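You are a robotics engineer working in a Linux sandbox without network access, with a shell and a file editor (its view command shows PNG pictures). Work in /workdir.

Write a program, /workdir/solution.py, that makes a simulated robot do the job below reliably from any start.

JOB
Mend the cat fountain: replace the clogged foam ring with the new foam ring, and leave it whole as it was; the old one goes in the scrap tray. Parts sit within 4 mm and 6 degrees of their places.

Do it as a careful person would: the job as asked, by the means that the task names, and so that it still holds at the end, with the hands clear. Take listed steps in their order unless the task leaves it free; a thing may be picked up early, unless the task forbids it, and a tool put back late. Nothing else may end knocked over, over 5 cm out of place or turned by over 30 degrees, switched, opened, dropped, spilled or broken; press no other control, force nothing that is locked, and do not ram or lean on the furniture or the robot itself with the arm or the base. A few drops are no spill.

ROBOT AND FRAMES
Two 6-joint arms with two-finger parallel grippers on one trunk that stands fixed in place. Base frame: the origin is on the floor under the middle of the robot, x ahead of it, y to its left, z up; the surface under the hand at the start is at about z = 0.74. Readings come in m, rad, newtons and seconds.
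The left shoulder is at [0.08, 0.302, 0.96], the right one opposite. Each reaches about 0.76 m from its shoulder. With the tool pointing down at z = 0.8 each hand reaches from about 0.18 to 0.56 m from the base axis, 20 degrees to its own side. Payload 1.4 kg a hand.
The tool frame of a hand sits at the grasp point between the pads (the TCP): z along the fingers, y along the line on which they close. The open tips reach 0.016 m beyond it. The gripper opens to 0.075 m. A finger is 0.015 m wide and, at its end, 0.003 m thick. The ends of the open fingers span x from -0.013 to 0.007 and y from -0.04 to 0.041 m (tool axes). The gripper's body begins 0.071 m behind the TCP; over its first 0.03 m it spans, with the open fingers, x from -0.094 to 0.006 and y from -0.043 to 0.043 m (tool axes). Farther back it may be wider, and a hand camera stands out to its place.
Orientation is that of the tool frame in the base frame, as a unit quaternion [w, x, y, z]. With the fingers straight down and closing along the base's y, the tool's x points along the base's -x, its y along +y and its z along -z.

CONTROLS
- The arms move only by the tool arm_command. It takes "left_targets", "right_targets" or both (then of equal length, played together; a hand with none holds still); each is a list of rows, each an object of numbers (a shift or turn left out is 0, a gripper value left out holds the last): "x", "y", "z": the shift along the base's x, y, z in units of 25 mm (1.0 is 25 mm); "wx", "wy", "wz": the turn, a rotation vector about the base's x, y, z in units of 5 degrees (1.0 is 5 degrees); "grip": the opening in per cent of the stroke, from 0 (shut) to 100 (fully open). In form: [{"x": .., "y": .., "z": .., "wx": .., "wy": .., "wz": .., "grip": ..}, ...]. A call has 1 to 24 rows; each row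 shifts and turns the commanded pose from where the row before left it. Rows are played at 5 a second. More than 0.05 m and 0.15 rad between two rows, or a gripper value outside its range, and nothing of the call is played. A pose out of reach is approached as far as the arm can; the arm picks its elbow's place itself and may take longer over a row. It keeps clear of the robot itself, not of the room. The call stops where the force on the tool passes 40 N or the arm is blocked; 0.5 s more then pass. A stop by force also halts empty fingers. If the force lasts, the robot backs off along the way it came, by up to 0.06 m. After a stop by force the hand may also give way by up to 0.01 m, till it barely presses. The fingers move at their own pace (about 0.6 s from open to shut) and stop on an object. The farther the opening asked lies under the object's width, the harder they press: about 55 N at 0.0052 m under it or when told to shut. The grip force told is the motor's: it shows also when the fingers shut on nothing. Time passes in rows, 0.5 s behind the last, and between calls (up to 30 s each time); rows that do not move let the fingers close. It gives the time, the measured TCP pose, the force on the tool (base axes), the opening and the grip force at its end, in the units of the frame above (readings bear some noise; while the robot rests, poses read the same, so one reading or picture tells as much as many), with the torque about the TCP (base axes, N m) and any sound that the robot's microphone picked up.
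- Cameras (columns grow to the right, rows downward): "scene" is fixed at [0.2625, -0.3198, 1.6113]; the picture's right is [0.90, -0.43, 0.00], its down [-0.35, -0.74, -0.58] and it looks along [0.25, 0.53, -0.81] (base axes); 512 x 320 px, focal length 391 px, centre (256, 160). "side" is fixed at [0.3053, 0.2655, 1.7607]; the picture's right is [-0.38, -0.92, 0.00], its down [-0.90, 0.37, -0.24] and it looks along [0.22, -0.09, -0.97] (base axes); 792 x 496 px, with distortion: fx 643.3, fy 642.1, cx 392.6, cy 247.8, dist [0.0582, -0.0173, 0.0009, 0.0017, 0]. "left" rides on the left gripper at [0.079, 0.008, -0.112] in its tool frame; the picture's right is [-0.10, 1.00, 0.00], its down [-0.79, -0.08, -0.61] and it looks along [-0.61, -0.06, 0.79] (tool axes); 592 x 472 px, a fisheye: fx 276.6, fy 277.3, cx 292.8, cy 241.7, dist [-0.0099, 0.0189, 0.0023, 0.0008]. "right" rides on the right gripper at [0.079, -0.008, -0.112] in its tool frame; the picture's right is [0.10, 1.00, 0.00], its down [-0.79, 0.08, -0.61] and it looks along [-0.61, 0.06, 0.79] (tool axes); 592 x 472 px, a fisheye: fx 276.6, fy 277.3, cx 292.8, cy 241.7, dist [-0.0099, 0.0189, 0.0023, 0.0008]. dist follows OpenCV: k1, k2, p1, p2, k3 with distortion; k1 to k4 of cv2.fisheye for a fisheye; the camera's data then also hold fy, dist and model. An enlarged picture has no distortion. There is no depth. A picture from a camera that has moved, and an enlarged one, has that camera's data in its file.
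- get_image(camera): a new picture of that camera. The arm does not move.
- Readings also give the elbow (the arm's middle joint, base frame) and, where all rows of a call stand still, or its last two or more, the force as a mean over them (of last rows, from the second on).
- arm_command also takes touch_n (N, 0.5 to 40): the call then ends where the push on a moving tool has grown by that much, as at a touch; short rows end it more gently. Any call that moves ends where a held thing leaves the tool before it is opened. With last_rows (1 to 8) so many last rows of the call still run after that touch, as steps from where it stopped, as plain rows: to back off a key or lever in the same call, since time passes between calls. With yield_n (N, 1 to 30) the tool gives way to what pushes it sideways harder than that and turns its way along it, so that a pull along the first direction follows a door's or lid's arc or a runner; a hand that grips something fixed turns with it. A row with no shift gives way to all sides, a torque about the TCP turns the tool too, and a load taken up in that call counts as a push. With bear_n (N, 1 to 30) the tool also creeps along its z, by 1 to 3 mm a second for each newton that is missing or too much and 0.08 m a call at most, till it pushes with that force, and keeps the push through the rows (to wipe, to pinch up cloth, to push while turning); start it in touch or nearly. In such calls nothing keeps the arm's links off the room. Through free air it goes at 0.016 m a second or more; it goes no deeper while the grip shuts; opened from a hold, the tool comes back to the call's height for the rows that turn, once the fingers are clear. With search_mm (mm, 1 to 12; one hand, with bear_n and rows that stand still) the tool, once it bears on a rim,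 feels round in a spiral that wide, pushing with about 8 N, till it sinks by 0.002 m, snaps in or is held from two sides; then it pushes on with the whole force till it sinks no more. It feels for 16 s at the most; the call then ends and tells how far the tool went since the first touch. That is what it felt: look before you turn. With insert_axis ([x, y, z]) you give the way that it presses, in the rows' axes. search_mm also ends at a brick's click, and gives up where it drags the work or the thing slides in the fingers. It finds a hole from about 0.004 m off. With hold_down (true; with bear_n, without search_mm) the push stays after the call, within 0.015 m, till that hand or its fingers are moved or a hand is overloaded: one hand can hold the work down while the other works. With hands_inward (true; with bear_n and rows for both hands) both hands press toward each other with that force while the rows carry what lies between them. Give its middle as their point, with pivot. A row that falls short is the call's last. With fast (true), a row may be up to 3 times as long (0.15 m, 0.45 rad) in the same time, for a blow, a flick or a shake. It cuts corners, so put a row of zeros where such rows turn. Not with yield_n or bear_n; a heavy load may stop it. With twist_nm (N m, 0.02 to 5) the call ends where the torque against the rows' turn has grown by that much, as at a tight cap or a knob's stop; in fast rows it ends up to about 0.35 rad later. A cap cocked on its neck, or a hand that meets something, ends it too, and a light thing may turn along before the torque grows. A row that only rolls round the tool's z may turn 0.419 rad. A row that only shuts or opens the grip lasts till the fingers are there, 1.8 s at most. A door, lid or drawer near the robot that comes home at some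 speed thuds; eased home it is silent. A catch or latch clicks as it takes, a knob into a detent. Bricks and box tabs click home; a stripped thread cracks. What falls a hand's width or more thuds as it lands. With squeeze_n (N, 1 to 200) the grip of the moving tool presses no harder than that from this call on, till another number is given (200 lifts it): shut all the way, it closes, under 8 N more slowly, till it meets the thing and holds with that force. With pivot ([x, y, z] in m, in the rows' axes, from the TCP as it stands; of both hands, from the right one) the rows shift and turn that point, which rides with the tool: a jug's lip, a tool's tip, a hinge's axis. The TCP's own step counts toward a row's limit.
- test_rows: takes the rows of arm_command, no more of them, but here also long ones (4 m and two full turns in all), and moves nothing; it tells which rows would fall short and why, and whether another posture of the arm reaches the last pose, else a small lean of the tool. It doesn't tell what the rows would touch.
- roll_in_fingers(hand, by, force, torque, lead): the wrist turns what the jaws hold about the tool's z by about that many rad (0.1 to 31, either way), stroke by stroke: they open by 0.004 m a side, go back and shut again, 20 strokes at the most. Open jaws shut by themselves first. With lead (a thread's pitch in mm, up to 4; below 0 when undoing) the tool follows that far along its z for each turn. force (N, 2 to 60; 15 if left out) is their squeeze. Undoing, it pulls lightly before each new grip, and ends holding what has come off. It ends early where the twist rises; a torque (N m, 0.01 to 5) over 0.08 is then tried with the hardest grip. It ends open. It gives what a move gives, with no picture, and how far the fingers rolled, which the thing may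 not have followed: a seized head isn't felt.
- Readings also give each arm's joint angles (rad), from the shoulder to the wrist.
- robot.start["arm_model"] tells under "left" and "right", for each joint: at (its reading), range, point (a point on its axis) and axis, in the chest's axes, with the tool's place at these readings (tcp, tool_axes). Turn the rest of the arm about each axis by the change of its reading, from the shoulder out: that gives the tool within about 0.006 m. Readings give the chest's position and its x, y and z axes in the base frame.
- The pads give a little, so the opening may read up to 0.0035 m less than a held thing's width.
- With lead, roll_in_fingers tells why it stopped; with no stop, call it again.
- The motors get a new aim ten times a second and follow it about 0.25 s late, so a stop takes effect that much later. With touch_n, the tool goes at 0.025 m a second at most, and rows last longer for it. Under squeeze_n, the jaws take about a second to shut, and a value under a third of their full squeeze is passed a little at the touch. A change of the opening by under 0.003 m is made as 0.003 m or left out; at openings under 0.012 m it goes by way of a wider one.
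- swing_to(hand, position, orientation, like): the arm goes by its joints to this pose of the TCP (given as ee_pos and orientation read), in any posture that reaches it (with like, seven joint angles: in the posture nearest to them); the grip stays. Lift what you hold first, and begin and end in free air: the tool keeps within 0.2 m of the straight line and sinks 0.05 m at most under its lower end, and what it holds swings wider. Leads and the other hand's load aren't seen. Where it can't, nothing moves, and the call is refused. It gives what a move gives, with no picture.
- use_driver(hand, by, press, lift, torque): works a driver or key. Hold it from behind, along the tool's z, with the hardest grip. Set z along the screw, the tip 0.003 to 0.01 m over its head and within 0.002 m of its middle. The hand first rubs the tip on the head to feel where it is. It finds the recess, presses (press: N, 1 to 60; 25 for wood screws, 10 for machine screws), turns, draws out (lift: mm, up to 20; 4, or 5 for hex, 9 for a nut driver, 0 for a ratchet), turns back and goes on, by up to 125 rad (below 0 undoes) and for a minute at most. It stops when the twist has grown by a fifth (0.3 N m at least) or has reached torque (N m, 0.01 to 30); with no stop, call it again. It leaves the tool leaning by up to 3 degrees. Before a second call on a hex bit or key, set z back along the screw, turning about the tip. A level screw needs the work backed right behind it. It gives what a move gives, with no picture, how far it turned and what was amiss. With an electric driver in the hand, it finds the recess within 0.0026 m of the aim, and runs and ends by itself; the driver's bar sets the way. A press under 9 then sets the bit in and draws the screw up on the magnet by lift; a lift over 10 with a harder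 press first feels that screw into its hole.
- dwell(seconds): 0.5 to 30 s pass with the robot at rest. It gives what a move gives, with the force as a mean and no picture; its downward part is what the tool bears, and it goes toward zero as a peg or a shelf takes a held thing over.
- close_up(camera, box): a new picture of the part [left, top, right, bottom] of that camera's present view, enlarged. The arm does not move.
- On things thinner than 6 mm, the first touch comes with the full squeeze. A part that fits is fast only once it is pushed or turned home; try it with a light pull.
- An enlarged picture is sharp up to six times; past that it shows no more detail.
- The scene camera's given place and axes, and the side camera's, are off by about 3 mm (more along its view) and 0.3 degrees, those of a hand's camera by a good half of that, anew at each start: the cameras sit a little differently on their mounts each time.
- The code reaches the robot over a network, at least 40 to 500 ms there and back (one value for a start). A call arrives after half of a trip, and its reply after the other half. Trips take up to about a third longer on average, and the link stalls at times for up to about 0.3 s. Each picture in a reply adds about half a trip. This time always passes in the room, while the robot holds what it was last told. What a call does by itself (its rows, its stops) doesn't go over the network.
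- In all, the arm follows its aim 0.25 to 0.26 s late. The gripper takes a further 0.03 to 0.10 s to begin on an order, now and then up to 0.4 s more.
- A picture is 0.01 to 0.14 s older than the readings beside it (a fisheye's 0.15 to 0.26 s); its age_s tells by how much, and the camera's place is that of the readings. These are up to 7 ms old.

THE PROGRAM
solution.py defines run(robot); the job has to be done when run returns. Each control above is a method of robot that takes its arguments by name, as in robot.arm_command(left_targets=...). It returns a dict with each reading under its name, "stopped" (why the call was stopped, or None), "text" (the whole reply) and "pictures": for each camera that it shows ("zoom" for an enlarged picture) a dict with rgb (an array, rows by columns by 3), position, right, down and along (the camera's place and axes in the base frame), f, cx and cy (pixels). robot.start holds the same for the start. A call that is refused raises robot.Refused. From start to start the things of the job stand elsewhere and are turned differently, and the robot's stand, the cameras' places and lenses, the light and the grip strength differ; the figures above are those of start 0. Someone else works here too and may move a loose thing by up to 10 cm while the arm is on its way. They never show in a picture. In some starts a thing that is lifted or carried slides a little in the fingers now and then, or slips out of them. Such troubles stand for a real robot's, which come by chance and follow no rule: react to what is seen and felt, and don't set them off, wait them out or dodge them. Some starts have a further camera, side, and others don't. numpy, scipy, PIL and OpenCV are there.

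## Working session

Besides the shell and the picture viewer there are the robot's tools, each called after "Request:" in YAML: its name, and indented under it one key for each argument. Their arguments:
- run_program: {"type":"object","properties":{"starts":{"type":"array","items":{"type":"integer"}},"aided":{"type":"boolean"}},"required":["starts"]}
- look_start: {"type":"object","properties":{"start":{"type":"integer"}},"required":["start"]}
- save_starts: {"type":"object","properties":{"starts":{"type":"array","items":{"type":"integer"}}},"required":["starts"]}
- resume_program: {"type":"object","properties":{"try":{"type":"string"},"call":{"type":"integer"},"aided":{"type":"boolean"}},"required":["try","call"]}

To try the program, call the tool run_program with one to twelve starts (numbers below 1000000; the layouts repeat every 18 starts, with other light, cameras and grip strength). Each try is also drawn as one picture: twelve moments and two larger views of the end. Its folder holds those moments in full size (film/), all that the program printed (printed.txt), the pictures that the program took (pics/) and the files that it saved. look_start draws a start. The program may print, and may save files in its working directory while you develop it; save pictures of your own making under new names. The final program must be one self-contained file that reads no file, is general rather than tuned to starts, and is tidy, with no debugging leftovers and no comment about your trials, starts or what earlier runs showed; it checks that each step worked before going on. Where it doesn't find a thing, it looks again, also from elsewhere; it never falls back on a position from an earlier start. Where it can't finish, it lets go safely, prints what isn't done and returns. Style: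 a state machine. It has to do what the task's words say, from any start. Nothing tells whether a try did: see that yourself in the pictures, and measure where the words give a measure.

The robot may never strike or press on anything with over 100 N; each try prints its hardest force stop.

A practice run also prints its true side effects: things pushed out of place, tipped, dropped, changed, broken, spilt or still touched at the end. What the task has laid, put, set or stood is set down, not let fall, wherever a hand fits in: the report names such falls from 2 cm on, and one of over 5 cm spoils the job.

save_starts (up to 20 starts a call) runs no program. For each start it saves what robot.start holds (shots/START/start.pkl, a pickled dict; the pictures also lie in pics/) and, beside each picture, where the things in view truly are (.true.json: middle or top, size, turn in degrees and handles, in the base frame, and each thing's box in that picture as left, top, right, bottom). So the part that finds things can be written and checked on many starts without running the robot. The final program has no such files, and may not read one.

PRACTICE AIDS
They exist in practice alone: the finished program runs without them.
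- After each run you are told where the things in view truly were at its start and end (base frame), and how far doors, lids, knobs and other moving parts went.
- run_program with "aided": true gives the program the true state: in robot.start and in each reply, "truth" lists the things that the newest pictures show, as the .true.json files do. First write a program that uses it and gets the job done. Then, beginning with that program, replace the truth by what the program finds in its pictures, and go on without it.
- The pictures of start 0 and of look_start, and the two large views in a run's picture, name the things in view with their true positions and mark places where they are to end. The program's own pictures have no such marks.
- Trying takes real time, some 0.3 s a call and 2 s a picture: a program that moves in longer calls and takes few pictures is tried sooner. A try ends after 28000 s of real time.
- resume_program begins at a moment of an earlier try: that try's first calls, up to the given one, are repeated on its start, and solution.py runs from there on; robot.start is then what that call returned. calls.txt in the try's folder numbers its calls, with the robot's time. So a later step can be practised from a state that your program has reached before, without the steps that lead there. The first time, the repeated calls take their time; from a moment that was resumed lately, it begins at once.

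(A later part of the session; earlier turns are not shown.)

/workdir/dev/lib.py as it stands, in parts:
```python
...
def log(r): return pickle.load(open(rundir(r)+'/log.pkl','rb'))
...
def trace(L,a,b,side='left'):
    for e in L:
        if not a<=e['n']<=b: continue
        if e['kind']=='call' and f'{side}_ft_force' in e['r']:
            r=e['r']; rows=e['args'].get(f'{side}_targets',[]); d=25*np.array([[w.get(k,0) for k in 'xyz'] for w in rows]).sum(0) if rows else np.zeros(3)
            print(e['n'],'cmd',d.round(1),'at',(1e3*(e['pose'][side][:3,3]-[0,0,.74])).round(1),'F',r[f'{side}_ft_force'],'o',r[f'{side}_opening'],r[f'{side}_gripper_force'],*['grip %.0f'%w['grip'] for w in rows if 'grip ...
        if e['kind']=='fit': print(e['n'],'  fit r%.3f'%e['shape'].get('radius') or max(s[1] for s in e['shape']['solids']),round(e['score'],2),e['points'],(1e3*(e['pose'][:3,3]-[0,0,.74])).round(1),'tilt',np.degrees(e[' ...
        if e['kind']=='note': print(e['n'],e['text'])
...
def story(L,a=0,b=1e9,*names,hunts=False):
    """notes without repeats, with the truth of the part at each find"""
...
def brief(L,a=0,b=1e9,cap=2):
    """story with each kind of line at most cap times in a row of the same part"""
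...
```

```bash
cd /workdir; cat dev/lib.py; cat dev/probe.py; python3 -c "
exec(open('dev/lib.py').read())
L=log('43:137'); brief(L)" | cut -c1-200 | head -80
```

```text
import sys,pickle,glob
sys.path.insert(0,'/workdir/dev')
exec(open('/workdir/dev/clean.py').read())
np.set_printoptions(precision=4,suppress=True,linewidth=200)
def grid(ims,n=3,out='/workdir/pics/a.png',k=1):
    h=max(i.shape[0] for i in ims); w=max(i.shape[1] for i in ims)
    ims=[cv2.copyMakeBorder(i,0,h-i.shape[0],0,w-i.shape[1],0) for i in ims]
    while len(ims)%n: ims.append(0*ims[0])
    im=np.vstack([np.hstack(ims[i:i+n]) for i in range(0,len(ims),n)])
    cv2.imwrite(out,cv2.resize(im,None,fx=k,fy=k,interpolation=cv2.INTER_AREA))
def rundir(r):
    r=str(r); return glob.glob(f'/workdir/runs/{int(r.split(":")[0]):03d}_start{r.split(":")[1] if ":" in r else "*"}')[0]
def log(r): return pickle.load(open(rundir(r)+'/log.pkl','rb'))
def pic(e):
    p=next(iter(e['pics'].values())); return dict(p,rgb=cv2.imdecode(p['rgb'],1))
def pics(L): return {e['n']:e for e in L if e['kind']=='call' and e['pics']}
def annotated(L,n,dots=True):
    p=pic(pics(L)[n]); im=np.ascontiguousarray(p['rgb'][:,:,::-1]); txt='#%d'%n
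    for f in L:
        if f['kind']=='fit' and f['n']>=n and np.allclose(f['lens']['position'],p['position']) and f['lens']['cx']==p['cx'] and f['n']<n+30 and (f['n']==n or 'model' in p or n<20):
            txt+=' %.2f'%f['score']
            if dots and f['score']>.2:
                for u in f['px']: cv2.circle(im,tuple(np.round(u*8).astype(int)),6,(0,0,255),-1,cv2.LINE_AA,3)
    cv2.putText(im,txt,(4,18),0,.6,(255,0,0),2); return im
def trace(L,a,b,side='left'):
    for e in L:
        if not a<=e['n']<=b: continue
        if e['kind']=='call' and f'{side}_ft_force' in e['r']:
            r=e['r']; rows=e['args'].get(f'{side}_targets',[]); d=25*np.array([[w.get(k,0) for k in 'xyz'] for w in rows]).sum(0) if rows else np.zeros(3)
            print(e['n'],'cmd',d.round(1),'at',(1e3*(e['pose'][side][:3,3]-[0,0,.74])).round(1),'F',r[f'{side}_ft_force'],'o',r[f'{side}_opening'],r[f'{side}_gripper_force'],*['grip %.0f'%w['grip'] for w in rows if 'grip' in w],r['stopped'] or '')
        if e['kind']=='fit': print(e['n'],'  fit r%.3f'%e['shape'].get('radius') or max(s[1] for s in e['shape']['solids']),round(e['score'],2),e['points'],(1e3*(e['pose'][:3,3]-[0,0,.74])).round(1),'tilt',np.degrees(e['pose'][:2,2]).round(1),'moved',(1e3*(e['pose']-e['expected'])[:3,3]).round(1))
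        if e['kind']=='note': print(e['n'],e['text'])
def pieces(v,shape,pose,spacing=3):
    out=[]
    for j,c in enumerate(shape.circles): out.append((j,outline(v,Shape((c,),(),shape.solids),pose,spacing)))
    for j,w in enumerate(shape.walls):
        try: out.append((100+j,outline(v,Shape((),(w,),shape.solids),pose,spacing)))
        except ValueError: pass
    out=[(j,o) for j,o in out if len(o[0])]
    return np.concatenate([[j]*len(o[0]) for j,o in out]),*[np.vstack([o[k] for j,o in out]) for k in range(3)]
def bundle(build,par,free,views,poses,widths=(4,3,2,2)):
    for Wd in widths:
        N=len(views); K=len(free); M=build(par); rows=[]
        for i,v in enumerate(views):
            P=poses[i]; I,W,uv,n=pieces(v,M,P); d,q=v.nearest_edges(uv,n,Wd); c=P[:3,3]
            J=np.zeros((len(W),K+5*N)); S=lambda D:((v.project(W+1e-5*D)-uv)*n).sum(1)/1e-5
            J[:,K+5*i:K+5*i+5]=np.stack([S(m) for m in (*np.eye(3),np.cross([1,0,0],W-c),np.cross([0,1,0],W-c))],1)
            rad=unit(carry(inverse(P),W)*[1,1,0])@P[:3,:3].T
            for k,name in enumerate(free):
                p2=dict(par); p2[name]+=1e-5; M2=build(p2); D=np.zeros_like(W)
                for j,(a,b) in enumerate(zip(M.circles,M2.circles)): D[I==j]=(b[0]-a[0])*rad[I==j]+(b[1]-a[1])*P[:3,2]
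                for j,(a,b) in enumerate(zip(M.walls,M2.walls)): D[I==100+j]=(b[0]-a[0])*rad[I==100+j]
                J[:,k]=S(D/1e-5)
            rows.append((J,d,q,I))
        J=np.vstack([r[0] for r in rows]); d,q,I=(np.concatenate([r[k] for r in rows]) for k in (1,2,3)); x=np.zeros(J.shape[1])
        for c in (Wd/2,Wd/3,Wd/4):
            w=q**2/(1+((d-J@x)/c)**2)**2
            x=np.linalg.solve(J.T@(w[:,None]*J)+np.diag([.003**-2]*K+([.02**-2]*3+[.1**-2]*2)*N),J.T@(w*d))
        for k,name in enumerate(free): par[name]+=x[k]
        for i in range(N):
            y=x[K+5*i:K+5*i+5]; poses[i]=shifted(about(poses[i][:3,3],turn([y[3],y[4],0]))@poses[i],y[:3])
    print({k:round(float(par[k]),4) for k in par})
    print(' '.join('%d:q%.2f/%.2f'%(j,np.mean(q[I==j]*(abs(d[I==j])<1.2)),np.median(d[I==j])) for j in np.unique(I)))
def bundle2(build,par,free,views,poses,widths=(4,3,2,2)):
    for Wd in widths:
        N=len(views); K=len(free); M=build(par); rows=[]
        for i,v in enumerate(views):
            P=poses[i]; W,uv,n=outline(v,M,P,3); d,q=v.nearest_edges(uv,n,Wd); c=P[:3,3]
            J=np.zeros((len(W),K+6*N)); S=lambda D:((v.project(W+1e-5*D)-uv)*n).sum(1)/1e-5
            J[:,K+6*i:K+6*i+6]=np.stack([S(m) for m in (*np.eye(3),*(np.cross(a,W-c) for a in np.eye(3)))],1)
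            for k,name in enumerate(free):
                p2=dict(par); p2[name]+=1e-9; J[:,k]=S((outline(v,build(p2),P,3)[0]-W)/1e-9)
            rows.append((J,d,q))
        J=np.vstack([r[0] for r in rows]); d,q=(np.concatenate([r[k] for r in rows]) for k in (1,2)); x=np.zeros(J.shape[1])
        for c in (Wd/2,Wd/3,Wd/4):
            w=q**2/(1+((d-J@x)/c)**2)**2
            x=np.linalg.solve(J.T@(w[:,None]*J)+np.diag([.002**-2]*K+([.02**-2]*3+[.1**-2]*3)*N),J.T@(w*d))
        for k,name in enumerate(free): par[name]+=x[k]
        for i in range(N):
            y=x[K+6*i:K+6*i+6]; poses[i]=shifted(about(poses[i][:3,3],turn(y[3:]))@poses[i],y[:3])
    print({k:round(float(par[k]),4) for k in par},[round(float(np.mean(r[2]*np.exp(-.5*r[1]**2))),2) for r in rows])

def views_of(L,ns):
    out=[];poses=[]
    for n in ns:
        f=[f for f in L if f['kind']=='fit' and f['n']==n][-1]; v=View(pic(pics(L)[n])); v.pose=f['cam']; out.append(v); poses.append(f['pose'].copy())
    return out,poses
def truths(L,*names):
    last={}
    for n,e in pics(L).items():
        for t in e['r'].get('truth') or []:
            if any(k in t['name'] for k in names) and 'centre' in t:
                v=(tuple(t['centre']),t['yaw'],t['tilt'])
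                if last.get(t['name'])!=v: print(n,t['name'],*v)
                last[t['name']]=v
class _R: pass
def rebuild(L):
    r=_R(); r.start=L[-1]['start']; j=Job(r); end=[e for e in L if e['kind']=='end'][0]; sc=j.scene
    sc.calibration.state[:len(end['state'])]=end['state']; j.left.errors=end['state'][:9]; j.right.errors=end['state'][9:18]
    sc.yaw={k:end.get('yaw',{}).get(k.name,0.) for k in sc.yaw}; sc.missing=[]; sc.standing=[FOUNTAIN,TRAY,NEW_RING]; sc.map=BenchMap.__new__(BenchMap); sc.map.room,sc.map.gap=end['map']
    sc.map.inland=distance_to(cv2.fillConvexPoly(np.zeros(sc.map.room.shape,np.uint8),cv2.convexHull(cv2.findNonZero(np.uint8(sc.map.room>0))),1)==0)
    for e in L:
        if e['kind']=='call': j.link.readings.update(e['r'])
    return j
def notes(L,a=0,b=1e9):
    for e in L:
        if e['kind']=='note' and a<=e['n']<=b and not e['text'].startswith('STATE'): print(e['text'][:150])
class Replay:
    """feeds a log's calls back in order (only valid while the program asks the same)"""
    class Refused(Exception): pass
    def __init__(s,L): s.start=L[-1]['start']; s.calls=[e for e in L if e['kind']=='call']; s.i=0
    def __getattr__(s,name):
        def f(**kw):
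            while True:
                e=s.calls[s.i]; s.i+=1
                if e['name']==name and e['args'].get('camera')==kw.get('camera'): break
            return dict(e['r'],pictures={k:dict(p,rgb=cv2.imdecode(p['rgb'],1)) for k,p in e['pics'].items()})
        return f
def story(L,a=0,b=1e9,*names,hunts=False):
    """notes without repeats, with the truth of the part at each find"""
    P=pics(L); last=''; key={'daisy':'daisy','top':'fountain top','filter':'filter','clogged':'clogged','new':'new foam'}
    for e in L:
        if e['kind']!='note' or not a<=e['n']<=b: continue
        t=e['text']; extra=''
        if t.startswith(('STATE','recover','search','fit ','park ','loosen','scrap ','press ')) or 'inject' in t or ('hunt' in t and not hunts) or t==last or ' recover ' in t and 'not found' in t: continue
        last=t
        if 'FOUND' in t or 'hunt' in t:
            k=[key[t.split()[2]]] if 'FOUND' in t else names
            extra=[(x['centre'],x['tilt']) for x in P[e['n']]['r'].get('truth') or [] if any(n in x['name'] for n in k) and 'centre' in x]
        print(t[:130],extra)
def brief(L,a=0,b=1e9,cap=2):
    """story with each kind of line at most cap times in a row of the same part"""
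    import io,contextlib,re,collections
    f=io.StringIO()
    with contextlib.redirect_stdout(f): story(L,a,b)
    C=collections.Counter()
    for l in f.getvalue().splitlines():
        if 'heard: thud' in l: continue
        k=re.sub(r'[-\d.\[\], ()]+','',l)[:50]; C[k]+=1
        if C[k]<=cap: print(re.sub(r' t\d+ cpu[\d.]+|conf \[([\d.]+)[^\]]*\]',lambda m:m[1] or '',l)[:140])
    print({k:v for k,v in C.items() if v>cap})
# ---- probe (development only)
import pickle, time, traceback
np.set_printoptions(precision=4,suppress=True,linewidth=200)
LOG=[]; _J=[]; _N=[0]
def _note(*a):
    line=' '.join(str(x) for x in a); LOG.append(dict(kind='note',text=line,n=_N[0])); return line
_call=Link.call
def _logged(self,name,**kw):
    try: r=_call(self,name,**kw)
    except Exception as e:
        print(_note('REFUSED',name,repr(e)[:200])); raise
    _N[0]+=1
    e=dict(kind='call',n=_N[0],name=name,args=kw,r={k:v for k,v in r.items() if k!='pictures'})
    if _J: e['pose']={a.side:a.pose for a in (_J[0].left,_J[0].right)}
    pics=r.get('pictures') or {}
    e['pics']={k:dict(p,rgb=cv2.imencode('.png',np.ascontiguousarray(p['rgb']))[1]) for k,p in pics.items()}
    LOG.append(e)
    heard=[l for l in r['text'].splitlines() if l.startswith('heard')]
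    if r['stopped'] or heard: _note('  #%d'%_N[0],r['stopped'] or '',*heard)
    return r
Link.call=_logged
_locate=locate
def locate(view,shape,expected,reach,slack):
    fit=_locate(view,shape,expected,reach,slack)
    LOG.append(dict(kind='fit',n=_N[0],lens=view.lens,cam=view.pose,shape=dict(radius=shape.radius,circles=shape.circles,walls=shape.walls,solids=shape.solids),expected=expected,reach=reach,slack=slack,pose=fit.pose,score=fit.score,points=fit.points,px=outline(view,shape,fit.pose)[1] if fit.points else np.zeros((0,2))))
    return fit
_hunt=hunt
def hunt(view,shape,guesses,reach,depth):
    global locate
    keep=locate; locate=_locate
    try: fits=_hunt(view,shape,guesses,reach,depth)
    finally: locate=keep
    fit=fits[0] if fits else Fit(guesses[0])
    LOG.append(dict(kind='fit',hunt=(guesses,depth),n=_N[0],lens=view.lens,cam=view.pose,shape=dict(radius=shape.radius),expected=guesses[0],reach=reach,pose=fit.pose,score=fit.score,points=fit.points,px=outline(view,shape,fit.pose)[1] if fit.points else np.zeros((0,2))))
    _note('  hunt #%d %.2f n%d at'%(_N[0],fit.score,fit.points),carry(fit.pose,shape.middle).round(3),'tilt %.0f'%np.degrees(tilt_of(fit.pose)),[round(float(f.score),2) for f in fits[1:4]])
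    return fits
_found=Scene.found_at
def _found_at(self,part,pose):
    _found(self,part,pose); _note('  FOUND #%d'%_N[0],part.name,carry(pose,part.shape.middle).round(3),'tilt %.0f'%np.degrees(tilt_of(pose)),'lying' if part in self.lying else 'stack' if part in self.stack else '', 'conf',[round(float(x),2) for x in sorted(_C)[::-1][:5]]); _C.clear()
Scene.found_at=_found_at
_confirmed=confirmed; _C=[]
def confirmed(views,shape,pose):
    global locate
    keep=locate; locate=_locate
    try: fit=_confirmed(views,shape,pose)
    finally: locate=keep
    _C.append(fit.score); return fit
def _wrap_state(name):
    f=getattr(Job,name)
    def g(self):
        sc=self.scene; part=sc.hold.part if sc.hold else self.next_part()
        t=time.process_time(); n=_N[0]; _note('STATE',name,getattr(part,'name',''))
        try: return f(self)
        except Trouble as e:
            t_=_note('#%d'%_N[0],name,getattr(part,'name',''),'TROUBLE',str(e).replace('stopped in row','')[:60])
            if len(self.troubles)<14 and "inject" not in t_ and name!="recover": print(t_)
            raise
        except Exception:
            t_=_note('CRASH',traceback.format_exc()[-700:])
            if len(self.troubles)<3 or not any(not isinstance(x,Trouble) for x in self.troubles): print(t_)
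            raise
        finally:
            r=self.route
            _note('%s %s #%d-%d t%.0f cpu%.1f'%(name,getattr(part,'name',''),n,_N[0],self.link.readings['clock'],time.process_time()-t),
                  '%s l%.0f %s'%(r.arm.side,np.degrees(lean_of(r.grasp)),r.goal[:2,3]) if name=='take' and r else '')
    setattr(Job,name,g)
for _s in State:
    if _s is not State.DONE: _wrap_state(_s.value)
def run(robot):
    try:
        job=Job(robot); _J.append(job); job.run()
    except Exception: print(traceback.format_exc()[-900:])
    finally:
        if _J:
            sc=job.scene; LOG.append(dict(kind='end',n=_N[0],state=sc.calibration.state,map=None if not sc.map else (sc.map.room,sc.map.gap),yaw={k.name:v for k,v in sc.yaw.items()}))
        LOG.append(dict(kind='start',n=0,start={k:v for k,v in robot.start.items()}))
        pickle.dump(LOG,open('log.pkl','wb'))
survey daisy #0-28  
  #45  heard: pop 
take daisy #47-64 left l20 [0.415 0.165] 
DROP #67 daisy [-0.003  0.022  0.125] 
  FOUND #84 daisy [0.544 0.121 0.82 ] tilt 54 lying 0.6 [([0.548, 0.126, 0.823], 54)]
#96 take daisy TROUBLE the daisy is not found 
take daisy #84-96 left l70 [0.4105 0.1865] 
  FOUND #117 daisy [0.543 0.116 0.818] tilt 55 lying 0.58 [([0.548, 0.121, 0.823], 54)]
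REFUSED arm_command Trouble('arm_command was refused: row 1 steps farther than a row can; nothing moved') 
#140 take daisy TROUBLE arm_command was refused: row 1 steps farther than a row can; 
#146 recover daisy TROUBLE something holds the hand down 
DROP #293 daisy [-0.081  0.079  0.09 ] 
{'takedaisy#tcpuleftl': 12, 'DROP#daisy': 3, 'FOUND#daisytiltlyingconf': 9}
```

```bash
cd /workdir; cat src/g_plan.py src/f_scene.py
```

```text
# ---------------------------------------------------------------- planning

LEANS = np.radians([20, 12, 28, 35, 42, 49])
SWINGS = np.radians([0, 15, -15, 30, -30, 50, -50, 70, -70, 90, -90])
LEAST_LEAN = np.radians(-25)
MOST_ASKEW = np.radians(92)  # a part that is let go with more tilt falls on its head
HOVER = 0.04  # of the TCP over a thing's top
SPARE, LEAST_SPARE = 0.02, 0.002  # the reach that is kept in hand
TRUNK = ((0.155, 0.845), (0.11, 1.0))  # the robot's own steps: how far ahead they end, and their heights
TRUNK_SIDE = 0.45
BRINK = 0.13  # nearer to the bench's edge than this, a part that falls may roll off
MARGINS = (0.008, 0.002)  # the gap that the hand keeps to other things, and the least that will do


def grasp_of(part, heading, lean):
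    """The tool's pose in a part's own frame, for gripping it."""
    axes = attitude(heading, lean)
    return frame(axes, part.hold * UP - axes @ part.pads)


@cache
def all_grasps(part):
    leans = np.arange(-180, 180, 10) if part.small else np.arange(-20, 41, 10)
    return np.array([grasp_of(part, heading, lean)
                     for heading in np.radians(np.arange(0, 360, 10)) for lean in np.radians(leans)])


def stretched(tool):
    return np.pi - tilt_of(tool) > max(LEANS) - 0.05


def askew(grasp):
    """The tilt that a part keeps if it is gripped like this and turned upright as far as the hand can."""
    return lean_of(grasp) - np.clip(lean_of(grasp), LEAST_LEAN, max(LEANS) + 0.02)


def rise_at(part, base):
    """How far a part is lifted to come free of what it stands in or on."""
    return TUBE_TOP + 0.02 - part.seat if base is FOUNTAIN else 0.05


@dataclass
class Route:
    """How a part is gripped and where it is put: in the fountain, in the tray or (base None) on the bench."""
    arm: Arm
    grasp: np.ndarray
    goal: np.ndarray
    base: Thing = None
    rough: bool = False  # the part is gripped anyhow, only to bring it to a handier place


class Planner:
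    """Chooses hand poses, paths and parking spots that are within reach and clear of everything."""

    def __init__(self, scene, left, right):
        self.scene, self.left, self.right = scene, left, right
        self.margin = MARGINS[0]
        self.bad_spots = []  # no part is parked on these: (centre, radius, height)

    def clearance(self, tool, but=(), load=None):
        """The gap (m) that the hand, and the part it carries, leave to the robot and the things."""
        scene = self.scene
        centres, radii = carry(tool, HAND_BALLS[:, :3]), HAND_BALLS[:, 3]
        if load:
            rim = carry(tool @ load.grip, circle(load.part.shape.radius, 0, 12))
            centres, radii = np.vstack([centres, rim, rim.mean(0)]), np.r_[radii, np.zeros(13)]
        things = [(lengths((centres - c)[:, :2]) - r, h) for c, r, h in scene.cylinders(but)]
        if scene.map:
            things.append((cell_value(scene.map.gap, centres), UNKNOWN_HEIGHT))
        things += [(np.maximum(centres[:, 0] - front, abs(centres[:, 1]) - TRUNK_SIDE), top - scene.bench)
                   for front, top in TRUNK]
        asides, heights = map(np.array, zip(*things))
        return (np.hypot(asides.clip(0), (centres[:, 2] - scene.bench - heights[:, None]).clip(0)) - radii).min()

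    def path(self, start, goal):
        """Waypoints that lead to the goal, no higher than the things in the way call for."""
        def clear(pose):
            return self.clearance(pose, load=self.scene.hold) > 0.025

        rises = np.arange(0, 0.2, 0.015)
        ends = [next(filter(clear, (shifted(end, rise * UP) for rise in rises)), end) for end in (start, goal)]
        for level in min(end[2, 3] for end in ends) + rises:
            first, last = (shifted(end, max(level - end[2, 3], 0) * UP) for end in ends)
            shift, spin = difference(first, last)
            between = (frame(turn(t * spin) @ first[:3, :3], first[:3, 3] + t * shift) for t in np.linspace(0, 1, 20))
            if all(map(clear, between)):
                break
        return first, last, goal

    def nearest_arm(self, place):
        return min((self.left, self.right), key=lambda arm: norm(place - arm.shoulder))

    def workable(self, arm, tool, but, rise):
        """Whether the hand has room at a pose and can come down to it from rise (m) above."""
        spare = LEAST_SPARE if stretched(tool) and arm is self.nearest_arm(tool[:3, 3]) else SPARE
        lowest = (carry(tool, HAND_BALLS[:, :3])[:, 2] - HAND_BALLS[:, 3])[HAND_BALLS[:, 3] > 0.018].min()
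        return (lowest > self.scene.bench + 0.004 and self.clearance(tool, but) > self.margin
                and arm.reaches(tool, spare) and arm.reaches(shifted(tool, rise * UP), spare * 0.6))

    def placing(self, arm, part, grasp, place, base=None, but=()):
        """A pose in which a part that is gripped like this can stand at a place, or None."""
        for heading in arm.heading_to(place) + SWINGS:
            rotation = turn(heading * UP) @ turn([0, askew(grasp), 0]) @ turn(-heading_of(grasp) * UP)
            pose = part.shape.resting(rotation, place)
            if self.workable(arm, pose @ grasp, (part, base, *but), rise_at(part, base)):
                return pose
        return None

    def ending(self, arm, part, grasp, but=()):
        """A route that takes a part straight to its end, or None."""
        if abs(askew(grasp)) > 0.1 or part is not OLD_RING and arm is not self.left:
            return None
        if part is OLD_RING:
            base, place = TRAY, self.tray_spot(arm, stretched(grasp))
        else:
            base, place = FOUNTAIN, self.scene.place(FOUNTAIN) + part.seat * UP
        goal = self.placing(arm, part, grasp, place, base, but)
        return None if goal is None else Route(arm, grasp, goal, base)

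    def tray_spot(self, arm, far):
        """Where the ring is to stand in the tray: in the middle, or at the near side if the tray is far."""
        tray = self.scene.pose(TRAY)
        way = tray[:3, :3].T @ ahead(arm.heading_to(tray[:3, 3]))
        short = np.min((TRAY_SIZE / 2 - RING_SHAPE.radius - 0.011) / (abs(way[:2]) + 1e-6))
        return carry(tray, TRAY_FLOOR * UP - far * short * way)

    def grasps(self, part):
        """Ways to grip a part where it is, as (arm, grasp); the hubs' flats lie between the daisy's petals."""
        pose, base = self.scene.pose(part), FOUNTAIN if part in self.scene.stack else None
        for lean in LEANS:
            for arm in (self.left,) if base else (self.left, self.right):
                radial = arm.heading_to(pose[:3, 3]) - self.scene.yaw[part]
                flats = sorted(wrap(EIGHTH / 2 - radial, EIGHTH) + EIGHTH * np.arange(-1, 2), key=abs)
                for swing in (*flats[:2] * (part.shape is not RING_SHAPE), *SWINGS):
                    grasp = grasp_of(part, radial + swing, lean) @ frame(position=(0, 0, part.plunge))
                    if self.workable(arm, pose @ grasp, (part, base), rise_at(part, base)):
                        yield arm, grasp
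                        break

    def rescues(self, part):
        """Ways to grip a lying part, as (arm, grasp); a ring counts as lying whichever way up offers some."""
        lying = self.scene.lying
        if part.shape is RING_SHAPE and not any(self.cross_grasps(part, lying[part])):
            lying[part] = lying[part] @ RING_OVER
        return islice(self.cross_grasps(part, lying[part]), 8)

    def cross_grasps(self, part, pose):
        """Ways to grip a part across a diameter, by choice a level one, and to right it; the best first."""
        grasps = all_grasps(part)
        tools, rest = pose @ grasps, abs(askew(grasps))
        slant = abs(tools[:, 2, 1])
        fair = (tools[:, 2, 2] < -0.64) & (rest < np.clip(tilt_of(pose) - 0.6, 0.01, MOST_ASKEW))
        fair &= slant < (0.2 if part.small else 0.75)
        cost = 5 * rest + 3 * slant + abs(lean_of(grasps) - 0.35) + abs(lean_of(tools) - 0.35) / 2
        return ((arm, grasp) for grasp in grasps[fair][cost[fair].argsort()] for arm in (self.left, self.right)
                if self.gets_at(arm, pose @ grasp, part, pose))

    def gets_at(self, arm, tool, part, pose):
        """Whether the hand can get to a part that lies in a pose, on the bench or on, against or in something."""
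        beds = self.scene.near(carry(pose, part.shape.middle), part.shape.radius)
        return arm.spans(tool) and self.fits_in(tool) and self.workable(arm, tool, (part, *beds), 0.05)

    def fits_in(self, tool):
        """Whether the hand is clear of the fountain, also inside the bowl; the fingertips may just land on it."""
        body = HAND_BALLS[HAND_BALLS[:, 2] < -0.07]
        points = carry(tool, np.vstack([FINGER_CORNERS, body[:, :3]])) + 0.009 * UP - self.scene.place(FOUNTAIN)
        off, radii = lengths(points[:, :2]), np.r_[np.full(len(FINGER_CORNERS), self.margin / 2), body[:, 3]]
        return all(np.all(np.hypot(np.maximum(off - outer, inner - off).clip(0), (points[:, 2] - top).clip(0)) > radii)
                   for inner, outer, _, top in self.scene.shape(FOUNTAIN).solids)

    def fetching(self, part):
        """A rough route that brings a small lying part to where a proper grip can get at it."""
        pose = self.scene.lying[part]
        middle, head, foot = carry(pose, [part.shape.middle, part.hold * UP, 0.004 * UP])
        choices = ((arm, aim, attitude(arm.heading_to(aim) + swing, lean))
                   for aim in ((middle,) if middle[2] < head[2] else (head, foot))
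                   for lean in (*LEANS, 0) for arm in (self.left, self.right) for swing in SWINGS)
        tools = ((arm, frame(axes, aim - axes @ part.pads)) for arm, aim, axes in choices)
        for arm, tool in islice(((arm, tool) for arm, tool in tools if self.gets_at(arm, tool, part, pose)), 3):
            grasp = inverse(pose) @ tool
            for place in islice(self.spots(arm, part, [], 0.06), 12):
                for swing in arm.heading_to(place) - heading_of(tool) + SWINGS:
                    goal = part.shape.resting(turn(swing * UP) @ pose[:3, :3], place)
                    if self.workable(arm, goal @ grasp, [part], 0.05) and self.can_be_righted(part, goal):
                        return Route(arm, grasp, goal, rough=True)
        raise Trouble(f'no way was found to fetch the {part.name}')

    def can_be_righted(self, part, pose):
        """Whether a part that is let go in a pose comes to stand, or lies so that it can be taken further."""
        rest = part.toppled(pose)
        sides = [rest, rest @ RING_OVER] if part.shape is RING_SHAPE else [rest]
        return any(tilt_of(side) < 0.1 or any(self.cross_grasps(part, side)) for side in sides)

    def viewpoints(self, place, swing):
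        """Up to two arms and poses for a close look at a place: from in front, and from aside."""
        for swings, nearest in (((0,), 0), ((swing, -swing, swing / 2, -swing / 2), 0.04)):
            choices = ((arm, arm.heading_to(place) + each, back) for back in np.arange(nearest, 0.3, 0.04)
                       for arm in (self.left, self.right) for each in swings)
            for arm, heading, back in choices:
                pose = frame(attitude(heading, 0.2 + 2 * back), place + 0.13 * UP - back * ahead(heading))
                if self.clearance(pose) > 0.02 and arm.reaches(pose, LEAST_SPARE):
                    yield arm, pose
                    break

    def route(self, part, park, grasps):
        """A route with one of these grasps: to the part's end, or to a spot if it must wait or can't get there."""
        tried = []
        for arm, grasp in grasps:
            tried.append((arm, grasp))
            route = self.parking(arm, part, grasp) if park else self.ending(arm, part, grasp)
            if route:
                return route
        on_bench = part in self.scene.standing or part in self.scene.lying
        for anywhere in [False] * (not park) + [True] * (not on_bench):
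            for arm, grasp in tried:
                route = self.parking(arm, part, grasp, anywhere)
                if route:
                    return route
        raise Trouble(f'no way was found to move the {part.name}')

    def next_move(self, part):
        """The part to take, and its route: this part if the hand has room there, or else one that is in the way."""
        scene, middle = self.scene, carry(self.scene.pose(part), part.shape.middle)
        beds = scene.near(middle, part.shape.radius) if part in scene.lying else ()
        others = [other for other in scene.near(middle, 0.085) if isinstance(other, Part) and other not in (part, *beds)]
        others.sort(key=lambda other: norm(scene.place(other) - middle) - other.shape.radius)
        for self.margin in MARGINS:
            with suppress(Trouble):
                grasps = self.rescues(part) if part in scene.lying else self.grasps(part)
                return part, self.route(part, not scene.wanted(part), grasps)
            if part in scene.lying and part.small:
                with suppress(Trouble):
                    return part, self.fetching(part)
            self.bad_spots.append((middle, 0.08, 0))
            for other in others:
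                with suppress(Trouble):
                    return other, self.route(other, other is not OLD_RING, self.grasps(other))
        raise Trouble(f'no way was found to move the {part.name}')

    def spots(self, arm, part, taken, elbow_room):
        """Free places to put a part, the handiest first; elbow_room (m) is how much more room is worth having."""
        scene = self.scene
        room = scene.map.room - 0.01
        for centre, radius, _ in scene.cylinders([part]) + taken + self.bad_spots:
            room = np.minimum(room, lengths(CELLS - centre[:2]) - radius - 0.015)
        spare = room - max(part.shape.radius, 0.04)
        goal = scene.place(TRAY if part is OLD_RING else FOUNTAIN)
        next_arm = self.nearest_arm(goal) if part is OLD_RING else self.left
        reach = np.max([lengths(CELLS - each.shoulder[:2]) for each in (arm, next_arm)], axis=0)
        awkward = 2 * abs(reach - 0.32) if part.small else abs(reach - 0.42)
        risky = 5 * (BRINK - scene.map.inland).clip(0)
        cost = lengths(CELLS - goal[:2]) + awkward + risky - 4 * spare.clip(None, elbow_room)
        cost[(spare < 0) | (reach > 0.62)] = np.inf
        for _ in range(40):
            cell = np.unravel_index(cost.argmin(), cost.shape)
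            if np.isinf(cost[cell]):
                return
            yield np.r_[CELLS[cell], scene.bench]
            cost[disc(CELLS[cell], 0.03)] = np.inf

    def parking(self, arm, part, grasp, anywhere=False):
        """A route to a spot, by choice one from which the part can go on to its end; room is left for larger parts."""
        gone = MENDED if part is OLD_RING else (part,)

        @cache
        def can_end(hand, each, lean):
            return bool(self.ending(hand, each, grasp_of(each, 0, lean), gone))

        def goes_on(each, goal):
< truncated lines 272-294 >
...):
                return yaw
        raise Trouble(f'the {part.name} cannot be brought over the fountain')

    def pressing_lean(self):
        """The least lean at which the hand reaches the daisy's top."""
        top = self.scene.place(FOUNTAIN) + 0.15 * UP
        heading = self.left.heading_to(top)
        return next((lean for lean in sorted(LEANS) if self.left.reaches(frame(attitude(heading, lean), top), SPARE)),
                    max(LEANS))

    def prying_axes(self):
        """The hand's heading and axes for spreading its fingers between the top and the daisy."""
        place = self.scene.place(FOUNTAIN)
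        for heading in self.left.heading_to(place) + np.radians([0, 20, -20, 40, -40, 60, -60, 80, -80]):
            for roll in (1, -1):
                axes = attitude(heading, np.radians(66)) @ turn(roll * np.pi / 2 * UP)
                poses = [frame(axes, place - back * ahead(heading) + up * UP) for back, up in ((0.04, 0.09), (0.1, 0.115))]
                if all(self.workable(self.left, pose, [FOUNTAIN], 0.04) for pose in poses):
                    return heading, axes
        raise Trouble('the hand finds no room beside the daisy')
# ---------------------------------------------------------------- what is where

BENCH_HEIGHT = 0.74
SURE_FIT, CLEAR_FIT, FAINT_FIT = 0.52, 0.42, 0.3


@dataclass
class Hold:
    arm: Arm
    part: Part
    grip: np.ndarray  # the part's pose in the tool frame
    rough: bool  # that pose is not measured, so the part can only be set down and looked for

    @property
    def pose(self):
        return self.arm.pose @ self.grip

    def tool_for(self, pose):
        return pose @ inverse(self.grip)


def slack_for(reach):
    return reach * np.array([1, 1, 0.4, 2])


def hull(shape, pose):
    return carry(pose, np.vstack([circle(shape.radius, z, 12) for z in (0, shape.height)]))


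class Scene:
    """What is known about the things of the job, and the ways to see them."""

    def __init__(self, arms):
        things = (FOUNTAIN, TRAY, OLD_RING, *MENDED)
        self.calibration = Calibration(arms, things, BENCH_HEIGHT)
        self.stack = list(AS_FOUND)  # the parts in the bowl, bottom first
        self.standing = []  # the things that stand on the bench
        self.lying = {}  # the poses of the parts that have toppled or lie on something
        self.missing = [FOUNTAIN, TRAY, NEW_RING]
        self.scrapped = False
        self.yaw = dict.fromkeys(things, 0.0)
        self.hold = self.map = None

    @property
    def bench(self):
        return self.calibration.bench

    def place(self, thing):
        if thing in self.stack:
            return self.calibration.place(FOUNTAIN) + thing.seat * UP
        return self.calibration.place(thing)

    def pose(self, thing):
        return self.lying[thing] if thing in self.lying else upright(self.place(thing), self.yaw[thing])

    def shape(self, thing):
        if thing is FOUNTAIN:
            return stack((BOWL, 0), *((part.shape, part.seat) for part in self.stack))
        return thing.shape

    def cylinders(self, but=()):
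        """The things on the bench, as (centre, radius, height)."""
        found = []
        for thing in self.standing:
            shape = self.shape(thing)
            steps = ([(TOP.shape.radius, TOP.seat + 0.01), (DAISY.shape.radius, shape.height + 0.003)] if thing is FOUNTAIN
                     else [(outer, top) for _, outer, _, top in shape.solids] or [(shape.radius, shape.height)])
            found += [(self.place(thing), radius, height) for radius, height in steps if thing not in but]
        return found + [(carry(pose, part.shape.middle), part.shape.radius, part.shape.heights(pose)[1] - self.bench)
                        for part, pose in self.lying.items() if part not in but]

    def near(self, place, radius):
        """The standing things that come within radius of a place."""
        return [thing for thing in self.standing if norm((self.place(thing) - place)[:2]) < thing.shape.radius + radius]

    def due(self, part, order=MENDED):
        """Whether a part is the next one for the fountain."""
        return (*self.stack, part) == order[:len(self.stack) + 1]

    def wanted(self, part):
        """Whether a part may go to its end now."""
        return part is OLD_RING or self.due(part)

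    def remove(self, thing):
        for things in (self.stack, self.standing, self.missing):
            if thing in things:
                things.remove(thing)
        self.lying.pop(thing, None)

    def put(self, thing, things):
        self.remove(thing)
        things.append(thing)

    def end_hold(self, spread):
        """Note that the held part has left the fingers; it counts as missing until it is seen."""
        hold, self.hold = self.hold, None
        self.yaw[hold.part] = yaw_of(hold.pose)
        self.calibration.set_place(hold.part, hold.pose[:3, 3], spread)
        self.put(hold.part, self.missing)

    def view_of(self, shot, thing):
        """A shot's view, with the other things as screens."""
        view = shot.view
        if self.hold and self.hold.part is not thing:
            view.screens.append(shape_screen(self.hold.part.shape, self.hold.pose, -0.002))
        if thing in self.stack:
            others = stack((BOWL, 0), *((part.shape, part.seat) for part in self.stack if part is not thing))
            view.screens.append(shape_screen(others, self.pose(FOUNTAIN), 3e-4))
        elif thing is not FOUNTAIN and FOUNTAIN in self.standing:
            view.screens.append(shape_screen(self.shape(FOUNTAIN), self.pose(FOUNTAIN)))
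        return view

    def measure(self, shot, thing, reach, least):
        """Fit a thing on the bench in a shot and learn from it. Gives its place as seen from there, or None."""
        fit = locate(self.view_of(shot, thing), self.shape(thing), self.pose(thing), reach, slack_for(reach))
        if fit.score < least:
            return None
        for spread in (None, 0.03):
            if spread:
                self.calibration.set_place(thing, fit.pose[:3, 3], spread)
            accepted, pose = self.calibration.update(shot, thing, fit)
            if accepted:
                self.note_yaw(thing, pose)
                return pose[:3, 3]
        return None

    def note_yaw(self, thing, pose):
        if thing.shape.rim:
            self.yaw[thing] += wrap(yaw_of(pose) - self.yaw[thing], thing.symmetry)

    def observe(self, arm, thing):
        """Look at a thing on the bench, ever more widely. Gives its place as seen from the hand."""
        for reach, least in ((0.012, CLEAR_FIT), (0.04, CLEAR_FIT), (0.04, FAINT_FIT)):
            if least == CLEAR_FIT:
                shot = arm.close_up(hull(self.shape(thing), self.pose(thing)), reach)
            place = self.measure(shot, thing, reach, least)
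            if place is not None:
                return place
        raise Missing(thing)

    def sight(self, arm, part):
        """Look at a part wherever it is. Gives its pose as seen from the hand."""
        if part in self.stack:
            return upright(self.observe(arm, FOUNTAIN) + part.seat * UP, self.yaw[part])
        if part in self.standing:
            return upright(self.observe(arm, part), self.yaw[part])
        last = self.lying[part]
        shot = arm.close_up(hull(part.shape, last), 0.015)
        fit = locate(self.view_of(shot, part), part.shape, last, 0.015, np.array([0.01, 0.01, 0.006, 0.15]))
        if fit.score < FAINT_FIT:
            raise Missing(part)
        spin = yaw_of(inverse(last) @ fit.pose)
        self.lying[part] = fit.pose @ frame(turn((wrap(spin, part.symmetry) - spin) * UP))
        return self.lying[part]

    def seated(self, arm, part):
        """Whether a part of the stack is seen to sit in its place."""
        shot = arm.close_up(hull(self.shape(FOUNTAIN), self.pose(FOUNTAIN)), 0.012)
        fountain = self.measure(shot, FOUNTAIN, 0.012, FAINT_FIT)
        if fountain is None:
            return False
        seat = upright(fountain + part.seat * UP, self.yaw[part])
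        fit = locate(self.view_of(shot, part), part.shape, seat, 0.006, np.array([0.005, 0.005, 0.004, 0.05]))
        if fit.score < FAINT_FIT:
            return False
        self.note_yaw(part, fit.pose)
        return norm((fit.pose - seat)[:3, 3]) < 0.004 and tilt_of(fit.pose) < 0.08

    def in_tray(self, arm, expected):
        """Whether the clogged ring is seen on the tray's floor."""
        shot = arm.close_up(hull(TRAY.shape, self.pose(TRAY)), 0.012)
        self.measure(shot, TRAY, 0.012, FAINT_FIT)
        fit = locate(shot.view, RING_SHAPE, upright(expected[:3, 3]), 0.025, np.array([0.02, 0.02, 0.004, 0.05]))
        return fit.score > FAINT_FIT and self.within_tray(fit.pose)

    def look_in_hand(self):
        """Measure how the held part sits in the fingers."""
        hold = self.hold
        if hold.rough:
            return
        if abs(hold.arm.opening - hold.part.width) > 0.008:
            raise Missing(hold.part)
        for reach, least in ((0.01, CLEAR_FIT), (0.02, FAINT_FIT)):
            shot = hold.arm.close_up(hull(hold.part.shape, hold.pose), reach + 0.002)
            closing = hold.grip[1, :3]
            dent = max(1 - (shot.opening + 0.001) / (2 * hold.part.shape.radius), 0) * hold.part.soft
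            oval = frame(np.eye(3) - dent * np.outer(closing, closing))
            fit = locate(shot.view, hold.part.shape, hold.pose @ oval, reach, reach * np.array([0.5, 0.5, 0.5, 10]))
            grip = inverse(hold.arm.pose) @ fit.pose @ np.linalg.inv(oval)
            if fit.score > least and norm(carry(grip - hold.grip, hold.part.hold * UP)) < 0.015:
                hold.grip = grip
                return
        raise Missing(hold.part)

    def find(self, thing, shots, fixed):
        """Search wide pictures for a thing that stands on the bench."""
        shape = self.shape(thing)
        views = [shot.view for shot in shots] + fixed
        height = TOP.seat if thing is FOUNTAIN else shape.height / 2
        for place, fits in sightings(views, shape, thing.colour, self.bench, height):
            if self.near(place, 0) or self.map and cell_value(self.map.gap, place) == 0:
                continue
            surest = max(fits, key=lambda number: (number >= len(shots), fits[number].score))
            self.calibration.set_place(thing, fits[surest].pose[:3, 3], 0.01 if surest >= len(shots) else 0.04)
            self.note_yaw(thing, fits[surest].pose)
            for shot in shots:
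                self.measure(shot, thing, 0.04, FAINT_FIT)
            self.put(thing, self.standing)
            return True
        return False

    def likely_places(self, part, views):
        """Where to look for a lost part, as (place, reach, depth): at new patches of its colour and on things."""
        shape, last, match = part.shape, self.place(part), 0
        for view in map(copy, views):
            view.screens = view.screens + [shape_screen(self.shape(thing), self.pose(thing), -0.006)
                                           for thing in self.standing]
            match += patch_map(view, part.colour, shape.radius, self.bench, shape.height / 2) / len(views)
        match *= (self.map.room > 0.015) / (1 + (lengths(CELLS - last[:2]) / 0.3) ** 2)
        for centre, radius, _ in self.cylinders():
            match[disc(centre, radius)] = 0
        places = [(place, 0.03, 0.015)
                  for place in peaks_of(np.float32(match), shape.radius, self.bench, max(0.04, 0.4 * match.max()))]
        for bed in sorted(self.near(last, 0.12), key=lambda thing: norm(self.place(thing) - last)):
            found = self.place(bed) + bed.shape.middle, bed.shape.radius, bed.shape.height / 2
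            places.insert(0 if bed in self.near(last, 0) else len(places), found)
        return places

    def view_for(self, arm, part, place, reach):
        """A close view of a place where a lost part may lie; a small part needs its colour to go by."""
        shot = arm.close_up(place + circle(reach + part.shape.radius, part.shape.height / 2, 12), 0.005)
        if FOUNTAIN in self.near(place, reach):
            self.measure(shot, FOUNTAIN, 0.012, CLEAR_FIT)
        view = self.view_of(shot, part)
        wood = wood_tone(arm.shoot().view, self.bench) if part.small else None
        if wood is None:
            return view
        if part is DAISY:
            return coloured_only(view, 'green or orange', wood, 0.032 * view.lens['f'] / norm(place - view.eye))
        return coloured_only(view, part.colour, wood, 7)

    def hunt(self, view, part, place, reach, depth):
        """Credible fits of a part that may lie any way round near a place."""
        spacing = np.radians(15)
        propped = np.arange(spacing, max(*part.rests, 1.1), spacing) if self.near(place, part.shape.radius) else ()
        guesses = [part.shape.resting(rotation, place) for rotation in tilts((*part.rests, *propped), spacing)]
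        return [fit for fit in hunt(view, part.shape, guesses, reach, depth)
                if fit.score > 0.22 and fit.points > 45 and self.borne(part, fit.pose)]

    def borne(self, part, pose):
        """Whether a part can lie in this pose: on the bare bench, or on or against a thing of the job."""
        middle, gap = carry(pose, part.shape.middle), part.shape.heights(pose)[0] - self.bench
        beds = self.near(middle, part.shape.radius)
        steady = beds or min(abs(tilt_of(pose) - tilt) for tilt in part.rests) < 0.22
        return (steady and -0.012 < gap < max((self.shape(bed).height for bed in beds), default=0) + 0.012
                and cell_value(self.map.room, middle) > 0)

    def found_at(self, part, pose):
        """Note where a lost part has turned up."""
        if part.shape is RING_SHAPE and pose[:3, 2] @ [0.3, 0, 1] < 0:
            pose = pose @ RING_OVER
        place, level = pose[:3, 3], tilt_of(pose) < 0.12
        under = self.near(carry(pose, part.shape.middle), 0)
        self.calibration.set_place(part, place, 0.01)
        self.yaw[part] += wrap(yaw_of(pose) - self.yaw[part], part.symmetry) * bool(part.shape.rim)
        self.remove(part)
        off = place - self.place(FOUNTAIN) - part.seat * UP
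        if level and norm(off[:2]) < 0.015 and abs(off[2]) < 0.006 and (self.due(part) or self.due(part, AS_FOUND)):
            self.stack.append(part)
        elif part is OLD_RING and self.within_tray(pose):
            self.scrapped = True
        elif level and not under and abs(place[2] - self.bench) < 0.012:
            self.standing.append(part)
        else:
            self.lying[part] = pose

    def within_tray(self, pose):
        """Whether a ring in this pose lies on the tray's floor."""
        middle = carry(inverse(self.pose(TRAY)) @ pose, RING_SHAPE.middle)
        return (np.all(abs(middle[:2]) < TRAY_SIZE / 2 - RING_SHAPE.radius + 0.003)
                and RING_SHAPE.heights(pose)[0] < self.bench + TRAY_FLOOR + 0.008)
```

```bash
cd /workdir; python3 -c "
exec(open('dev/lib.py').read())
L=log('43:137'); trace(L,117,160); story(L,140,700)" | cut -c1-200 | head -150
```

```text
117   fit r0.026 0.65 53.449999999999996 [530.1 118.8  73.9] tilt [44.5 -6.6] moved [-2.1 31.6 25.2]
117   hunt #117 0.65 n53 at [0.541 0.117 0.823] tilt 52 [0.64, 0.6, 0.54]
117   FOUND #117 daisy [0.543 0.116 0.818] tilt 55 lying conf [0.58, 0.55, 0.54, 0.54, 0.53]
117 search daisy #101-117 t198 cpu15.8 
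117 STATE take daisy
118 cmd [0 0 0] at [496.1  67.3 177.9] F [-5.2, 3.4, -1.2] o 0.0747 0.0 grip 100 
119 cmd [ 43.4  46.3 -29.2] at [537.6 113.9 150.2] F [-2.9, 1.9, -0.2] o 0.0747 0.1 
120   fit r0.026 0.51 189.75357142857143 [532.2 121.5  71.5] tilt [45.6 -6.1] moved [0.3 4.3 1.1]
121 cmd [ -6.2   4.  -31.1] at [532.6 119.7 116.4] F [-6.9, 3.6, -0.5] o 0.0747 0.1 
122 cmd [-1.1 -0.5  0.9] at [531.  119.3 111.6] F [-5.2, 3.6, -1.0] o 0.0747 0.1 
123 cmd [ 0.5 -0.   5.7] at [533.5 118.6 122. ] F [-5.7, 3.7, 1.2] o 0.0747 0.0 
124 cmd [-1.9  0.6 -4.7] at [530.7 119.7 108.2] F [7.7, -6.3, 0.7] o 0.0747 0.0 
125 cmd [ 0.8 -0.4  9.1] at [530.8 120.  121. ] F [-6.3, 4.4, -0.1] o 0.0747 0.1 
126 cmd [ 0.7 -0.7 -3.7] at [531.2 119.9 121.5] F [-2.2, 2.2, 0.4] o 0.0747 0.0 
127 cmd [ 0.4 -0.6 -4.2] at [532.9 118.7 118.3] F [1.8, -0.5, 0.9] o 0.0747 0.0 
128 cmd [-1.3  0.6 -1. ] at [532.7 118.8 118. ] F [-0.8, 1.9, 0.3] o 0.0747 0.1 
129   fit r0.026 0.52 185.48531746031745 [530.1 120.4  72.6] tilt [45.9 -5.8] moved [-2.1 -1.1  1.1]
130 cmd [ 5.5 -6.5 -8.7] at [531.1 118.8 116.2] F [-2.1, 1.7, 0.2] o 0.0747 0.0 
131 cmd [ 4.1 -4.9 -6.5] at [530.8 119.1 115.6] F [-3.0, 1.8, 0.8] o 0.0747 0.0 
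132 cmd [ 2.7 -3.3 -4.3] at [529.3 120.2 111.1] F [1.0, -0.9, -0.4] o 0.0747 0.0 
133 cmd [ 1.4 -1.6 -2.2] at [529.2 120.7 112.7] F [-1.7, 1.3, 0.1] o 0.0747 0.1 
134 cmd [-40.1  12.6  -9.4] at [525.1 121.7 108.8] F [-0.2, 0.4, 0.4] o 0.0747 0.2 
135 cmd [-26.7   8.4  -6.3] at [521.1 124.8 108.7] F [6.9, -4.5, 1.9] o 0.0747 0.8 
136 cmd [-13.4   4.2  -3.1] at [515.9 128.8 106.2] F [4.9, -2.9, 1.4] o 0.0747 1.0 
137 cmd [ 22.2 -15.8  -9.3] at [515.3 129.4 106.2] F [4.4, -1.1, 1.9] o 0.0747 0.3 
138 cmd [11.1 -7.9 -4.7] at [515.3 129.8 106.1] F [4.4, -2.6, 1.7] o 0.0747 0.4 
139 cmd [ 22.7 -16.9  -9.3] at [515.1 129.7 106. ] F [2.5, -0.4, 0.9] o 0.0747 0.3 
140 cmd [11.4 -8.4 -4.7] at [515.1 130.  106. ] F [2.7, -1.4, 1.7] o 0.0747 0.2 
140 REFUSED arm_command Trouble('arm_command was refused: row 1 steps farther than a row can; nothing moved')
140 #140 take daisy TROUBLE arm_command was refused: row 1 steps farther than a row can;
140 take daisy #117-140 t234 cpu1.5 left l71 [0.4019 0.258 ]
140 STATE recover daisy
141 cmd [-0.1  0.1  7. ] at [514.6 130.5 106.8] F [3.6, -0.5, -0.1] o 0.0747 0.0 
142 cmd [ 0.4 -0.4  7. ] at [508.8 134.3 109.7] F [-4.2, 3.2, -1.5] o 0.0747 0.1 
143 cmd [ 3.3 -2.9 20.3] at [508.  134.5 110.1] F [-0.1, 0.7, -0.4] o 0.0747 0.5 
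144 cmd [ 4.1 -3.2 20.3] at [507.2 133.2 127.4] F [-3.1, 3.2, -0.8] o 0.0747 0.1 
145 cmd [-0.7  0.4 20.4] at [507.3 133.4 127.7] F [0.6, 0.6, -1.2] o 0.0747 0.0 
146 cmd [-29.7  15.8 -52.3] at [498.7 144.1  99.9] F [3.5, -1.4, 4.3] o 0.0747 0.3 
146 #146 recover daisy TROUBLE something holds the hand down
146 recover daisy #140-146 t241 cpu0.2 
146 STATE recover daisy
147 cmd [0 0 0] at [498.2 143.7  99.3] F [2.9, -1.4, 3.7] o 0.0747 0.0 grip 100 
148 cmd [-0.1 -0.   7. ] at [498.  143.9  99.7] F [1.7, 0.4, 2.6] o 0.0749 0.0 
149 cmd [ 0.1 -0.2  7. ] at [492.8 146.2 102.6] F [4.1, -2.0, 2.3] o 0.0747 1.1 
150 cmd [ 5.2 -2.6 20.2] at [485.  150.2 109. ] F [5.0, -3.7, 0.7] o 0.0747 0.1 
151 cmd [12.7 -6.6 20.3] at [495.2 142.4 127.3] F [-2.4, 2.0, -1.9] o 0.0747 0.1 
152 cmd [ 2.7  1.2 20.2] at [497.1 142.  146.5] F [-1.7, 2.1, -0.6] o 0.0747 0.0 
153 cmd [0 0 0] at [497.2 141.9 146.7] F [1.1, -0.3, -0.9] o 0.0747 0.1 grip 100 
153 recover daisy #146-153 t248 cpu0.0 
153 STATE search daisy
156 cmd [-144.5  -51.9  108.4] at [353.3  87.7 265.3] F [-0.1, 0.5, -2.1] o 0.0747 0.0 
160 cmd [ 63.8 176.7  -5.7] at [415.5 259.8 265.9] F [-3.2, 0.0, -2.1] o 0.0747 0.2 
REFUSED arm_command Trouble('arm_command was refused: row 1 steps farther than a row can; nothing moved') 
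#140 take daisy TROUBLE arm_command was refused: row 1 steps farther than a row can; 
take daisy #117-140 t234 cpu1.5 left l71 [0.4019 0.258 ] 
#146 recover daisy TROUBLE something holds the hand down 
  FOUND #169 daisy [0.502 0.116 0.819] tilt 54 lying conf [0.63, 0.63, 0.63, 0.63, 0.62] [([0.506, 0.123, 0.823], 54)]
take daisy #169-191 t311 cpu1.0 left l46 [0.4067 0.2392] 
  FOUND #233 daisy [0.412 0.236 0.755] tilt 53 lying conf [0.51, 0.51, 0.51, 0.5, 0.49] [([0.417, 0.243, 0.758], 54)]
take daisy #233-251 t400 cpu1.3 left l20 [0.415 0.205] 
take daisy #272-290 t446 cpu1.2 left l20 [0.415 0.2  ] 
DROP #293 daisy [-0.081  0.079  0.09 ] 
  FOUND #314 daisy [0.417 0.225 0.758] tilt 179 lying conf [0.61, 0.61, 0.61, 0.61, 0.6] [([0.421, 0.23, 0.756], 180)]
take daisy #314-332 t508 cpu1.5 left l140 [0.4013 0.2279] 
  FOUND #368 daisy [0.479 0.203 0.759] tilt 180 lying conf [0.6, 0.6, 0.6, 0.6, 0.6] [([0.484, 0.207, 0.756], 180)]
take daisy #368-395 t596 cpu1.8 left l140 [0.4013 0.2231] 
  FOUND #433 daisy [0.472 0.184 0.759] tilt 180 lying conf [0.57, 0.57, 0.57, 0.57, 0.57] [([0.477, 0.188, 0.756], 180)]
take daisy #433-453 t680 cpu1.7 left l140 [0.4014 0.2134] 
  FOUND #497 daisy [0.401 0.215 0.755] tilt 54 lying conf [0.5, 0.5, 0.5, 0.5, 0.3] [([0.407, 0.219, 0.758], 54)]
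take daisy #497-518 t777 cpu1.5 left l50 [0.415 0.19 ] 
take daisy #537-557 t823 cpu1.5 left l20 [0.415 0.19 ] 
DROP #560 daisy [-0.05  -0.021  0.125] 
  FOUND #577 daisy [0.485 0.066 0.821] tilt 1 lying conf [0.68, 0.68, 0.68, 0.68, 0.67] [([0.49, 0.07, 0.821], 0)]
take daisy #577-601 t894 cpu1.4 left l20 [0.415 0.165] 
```

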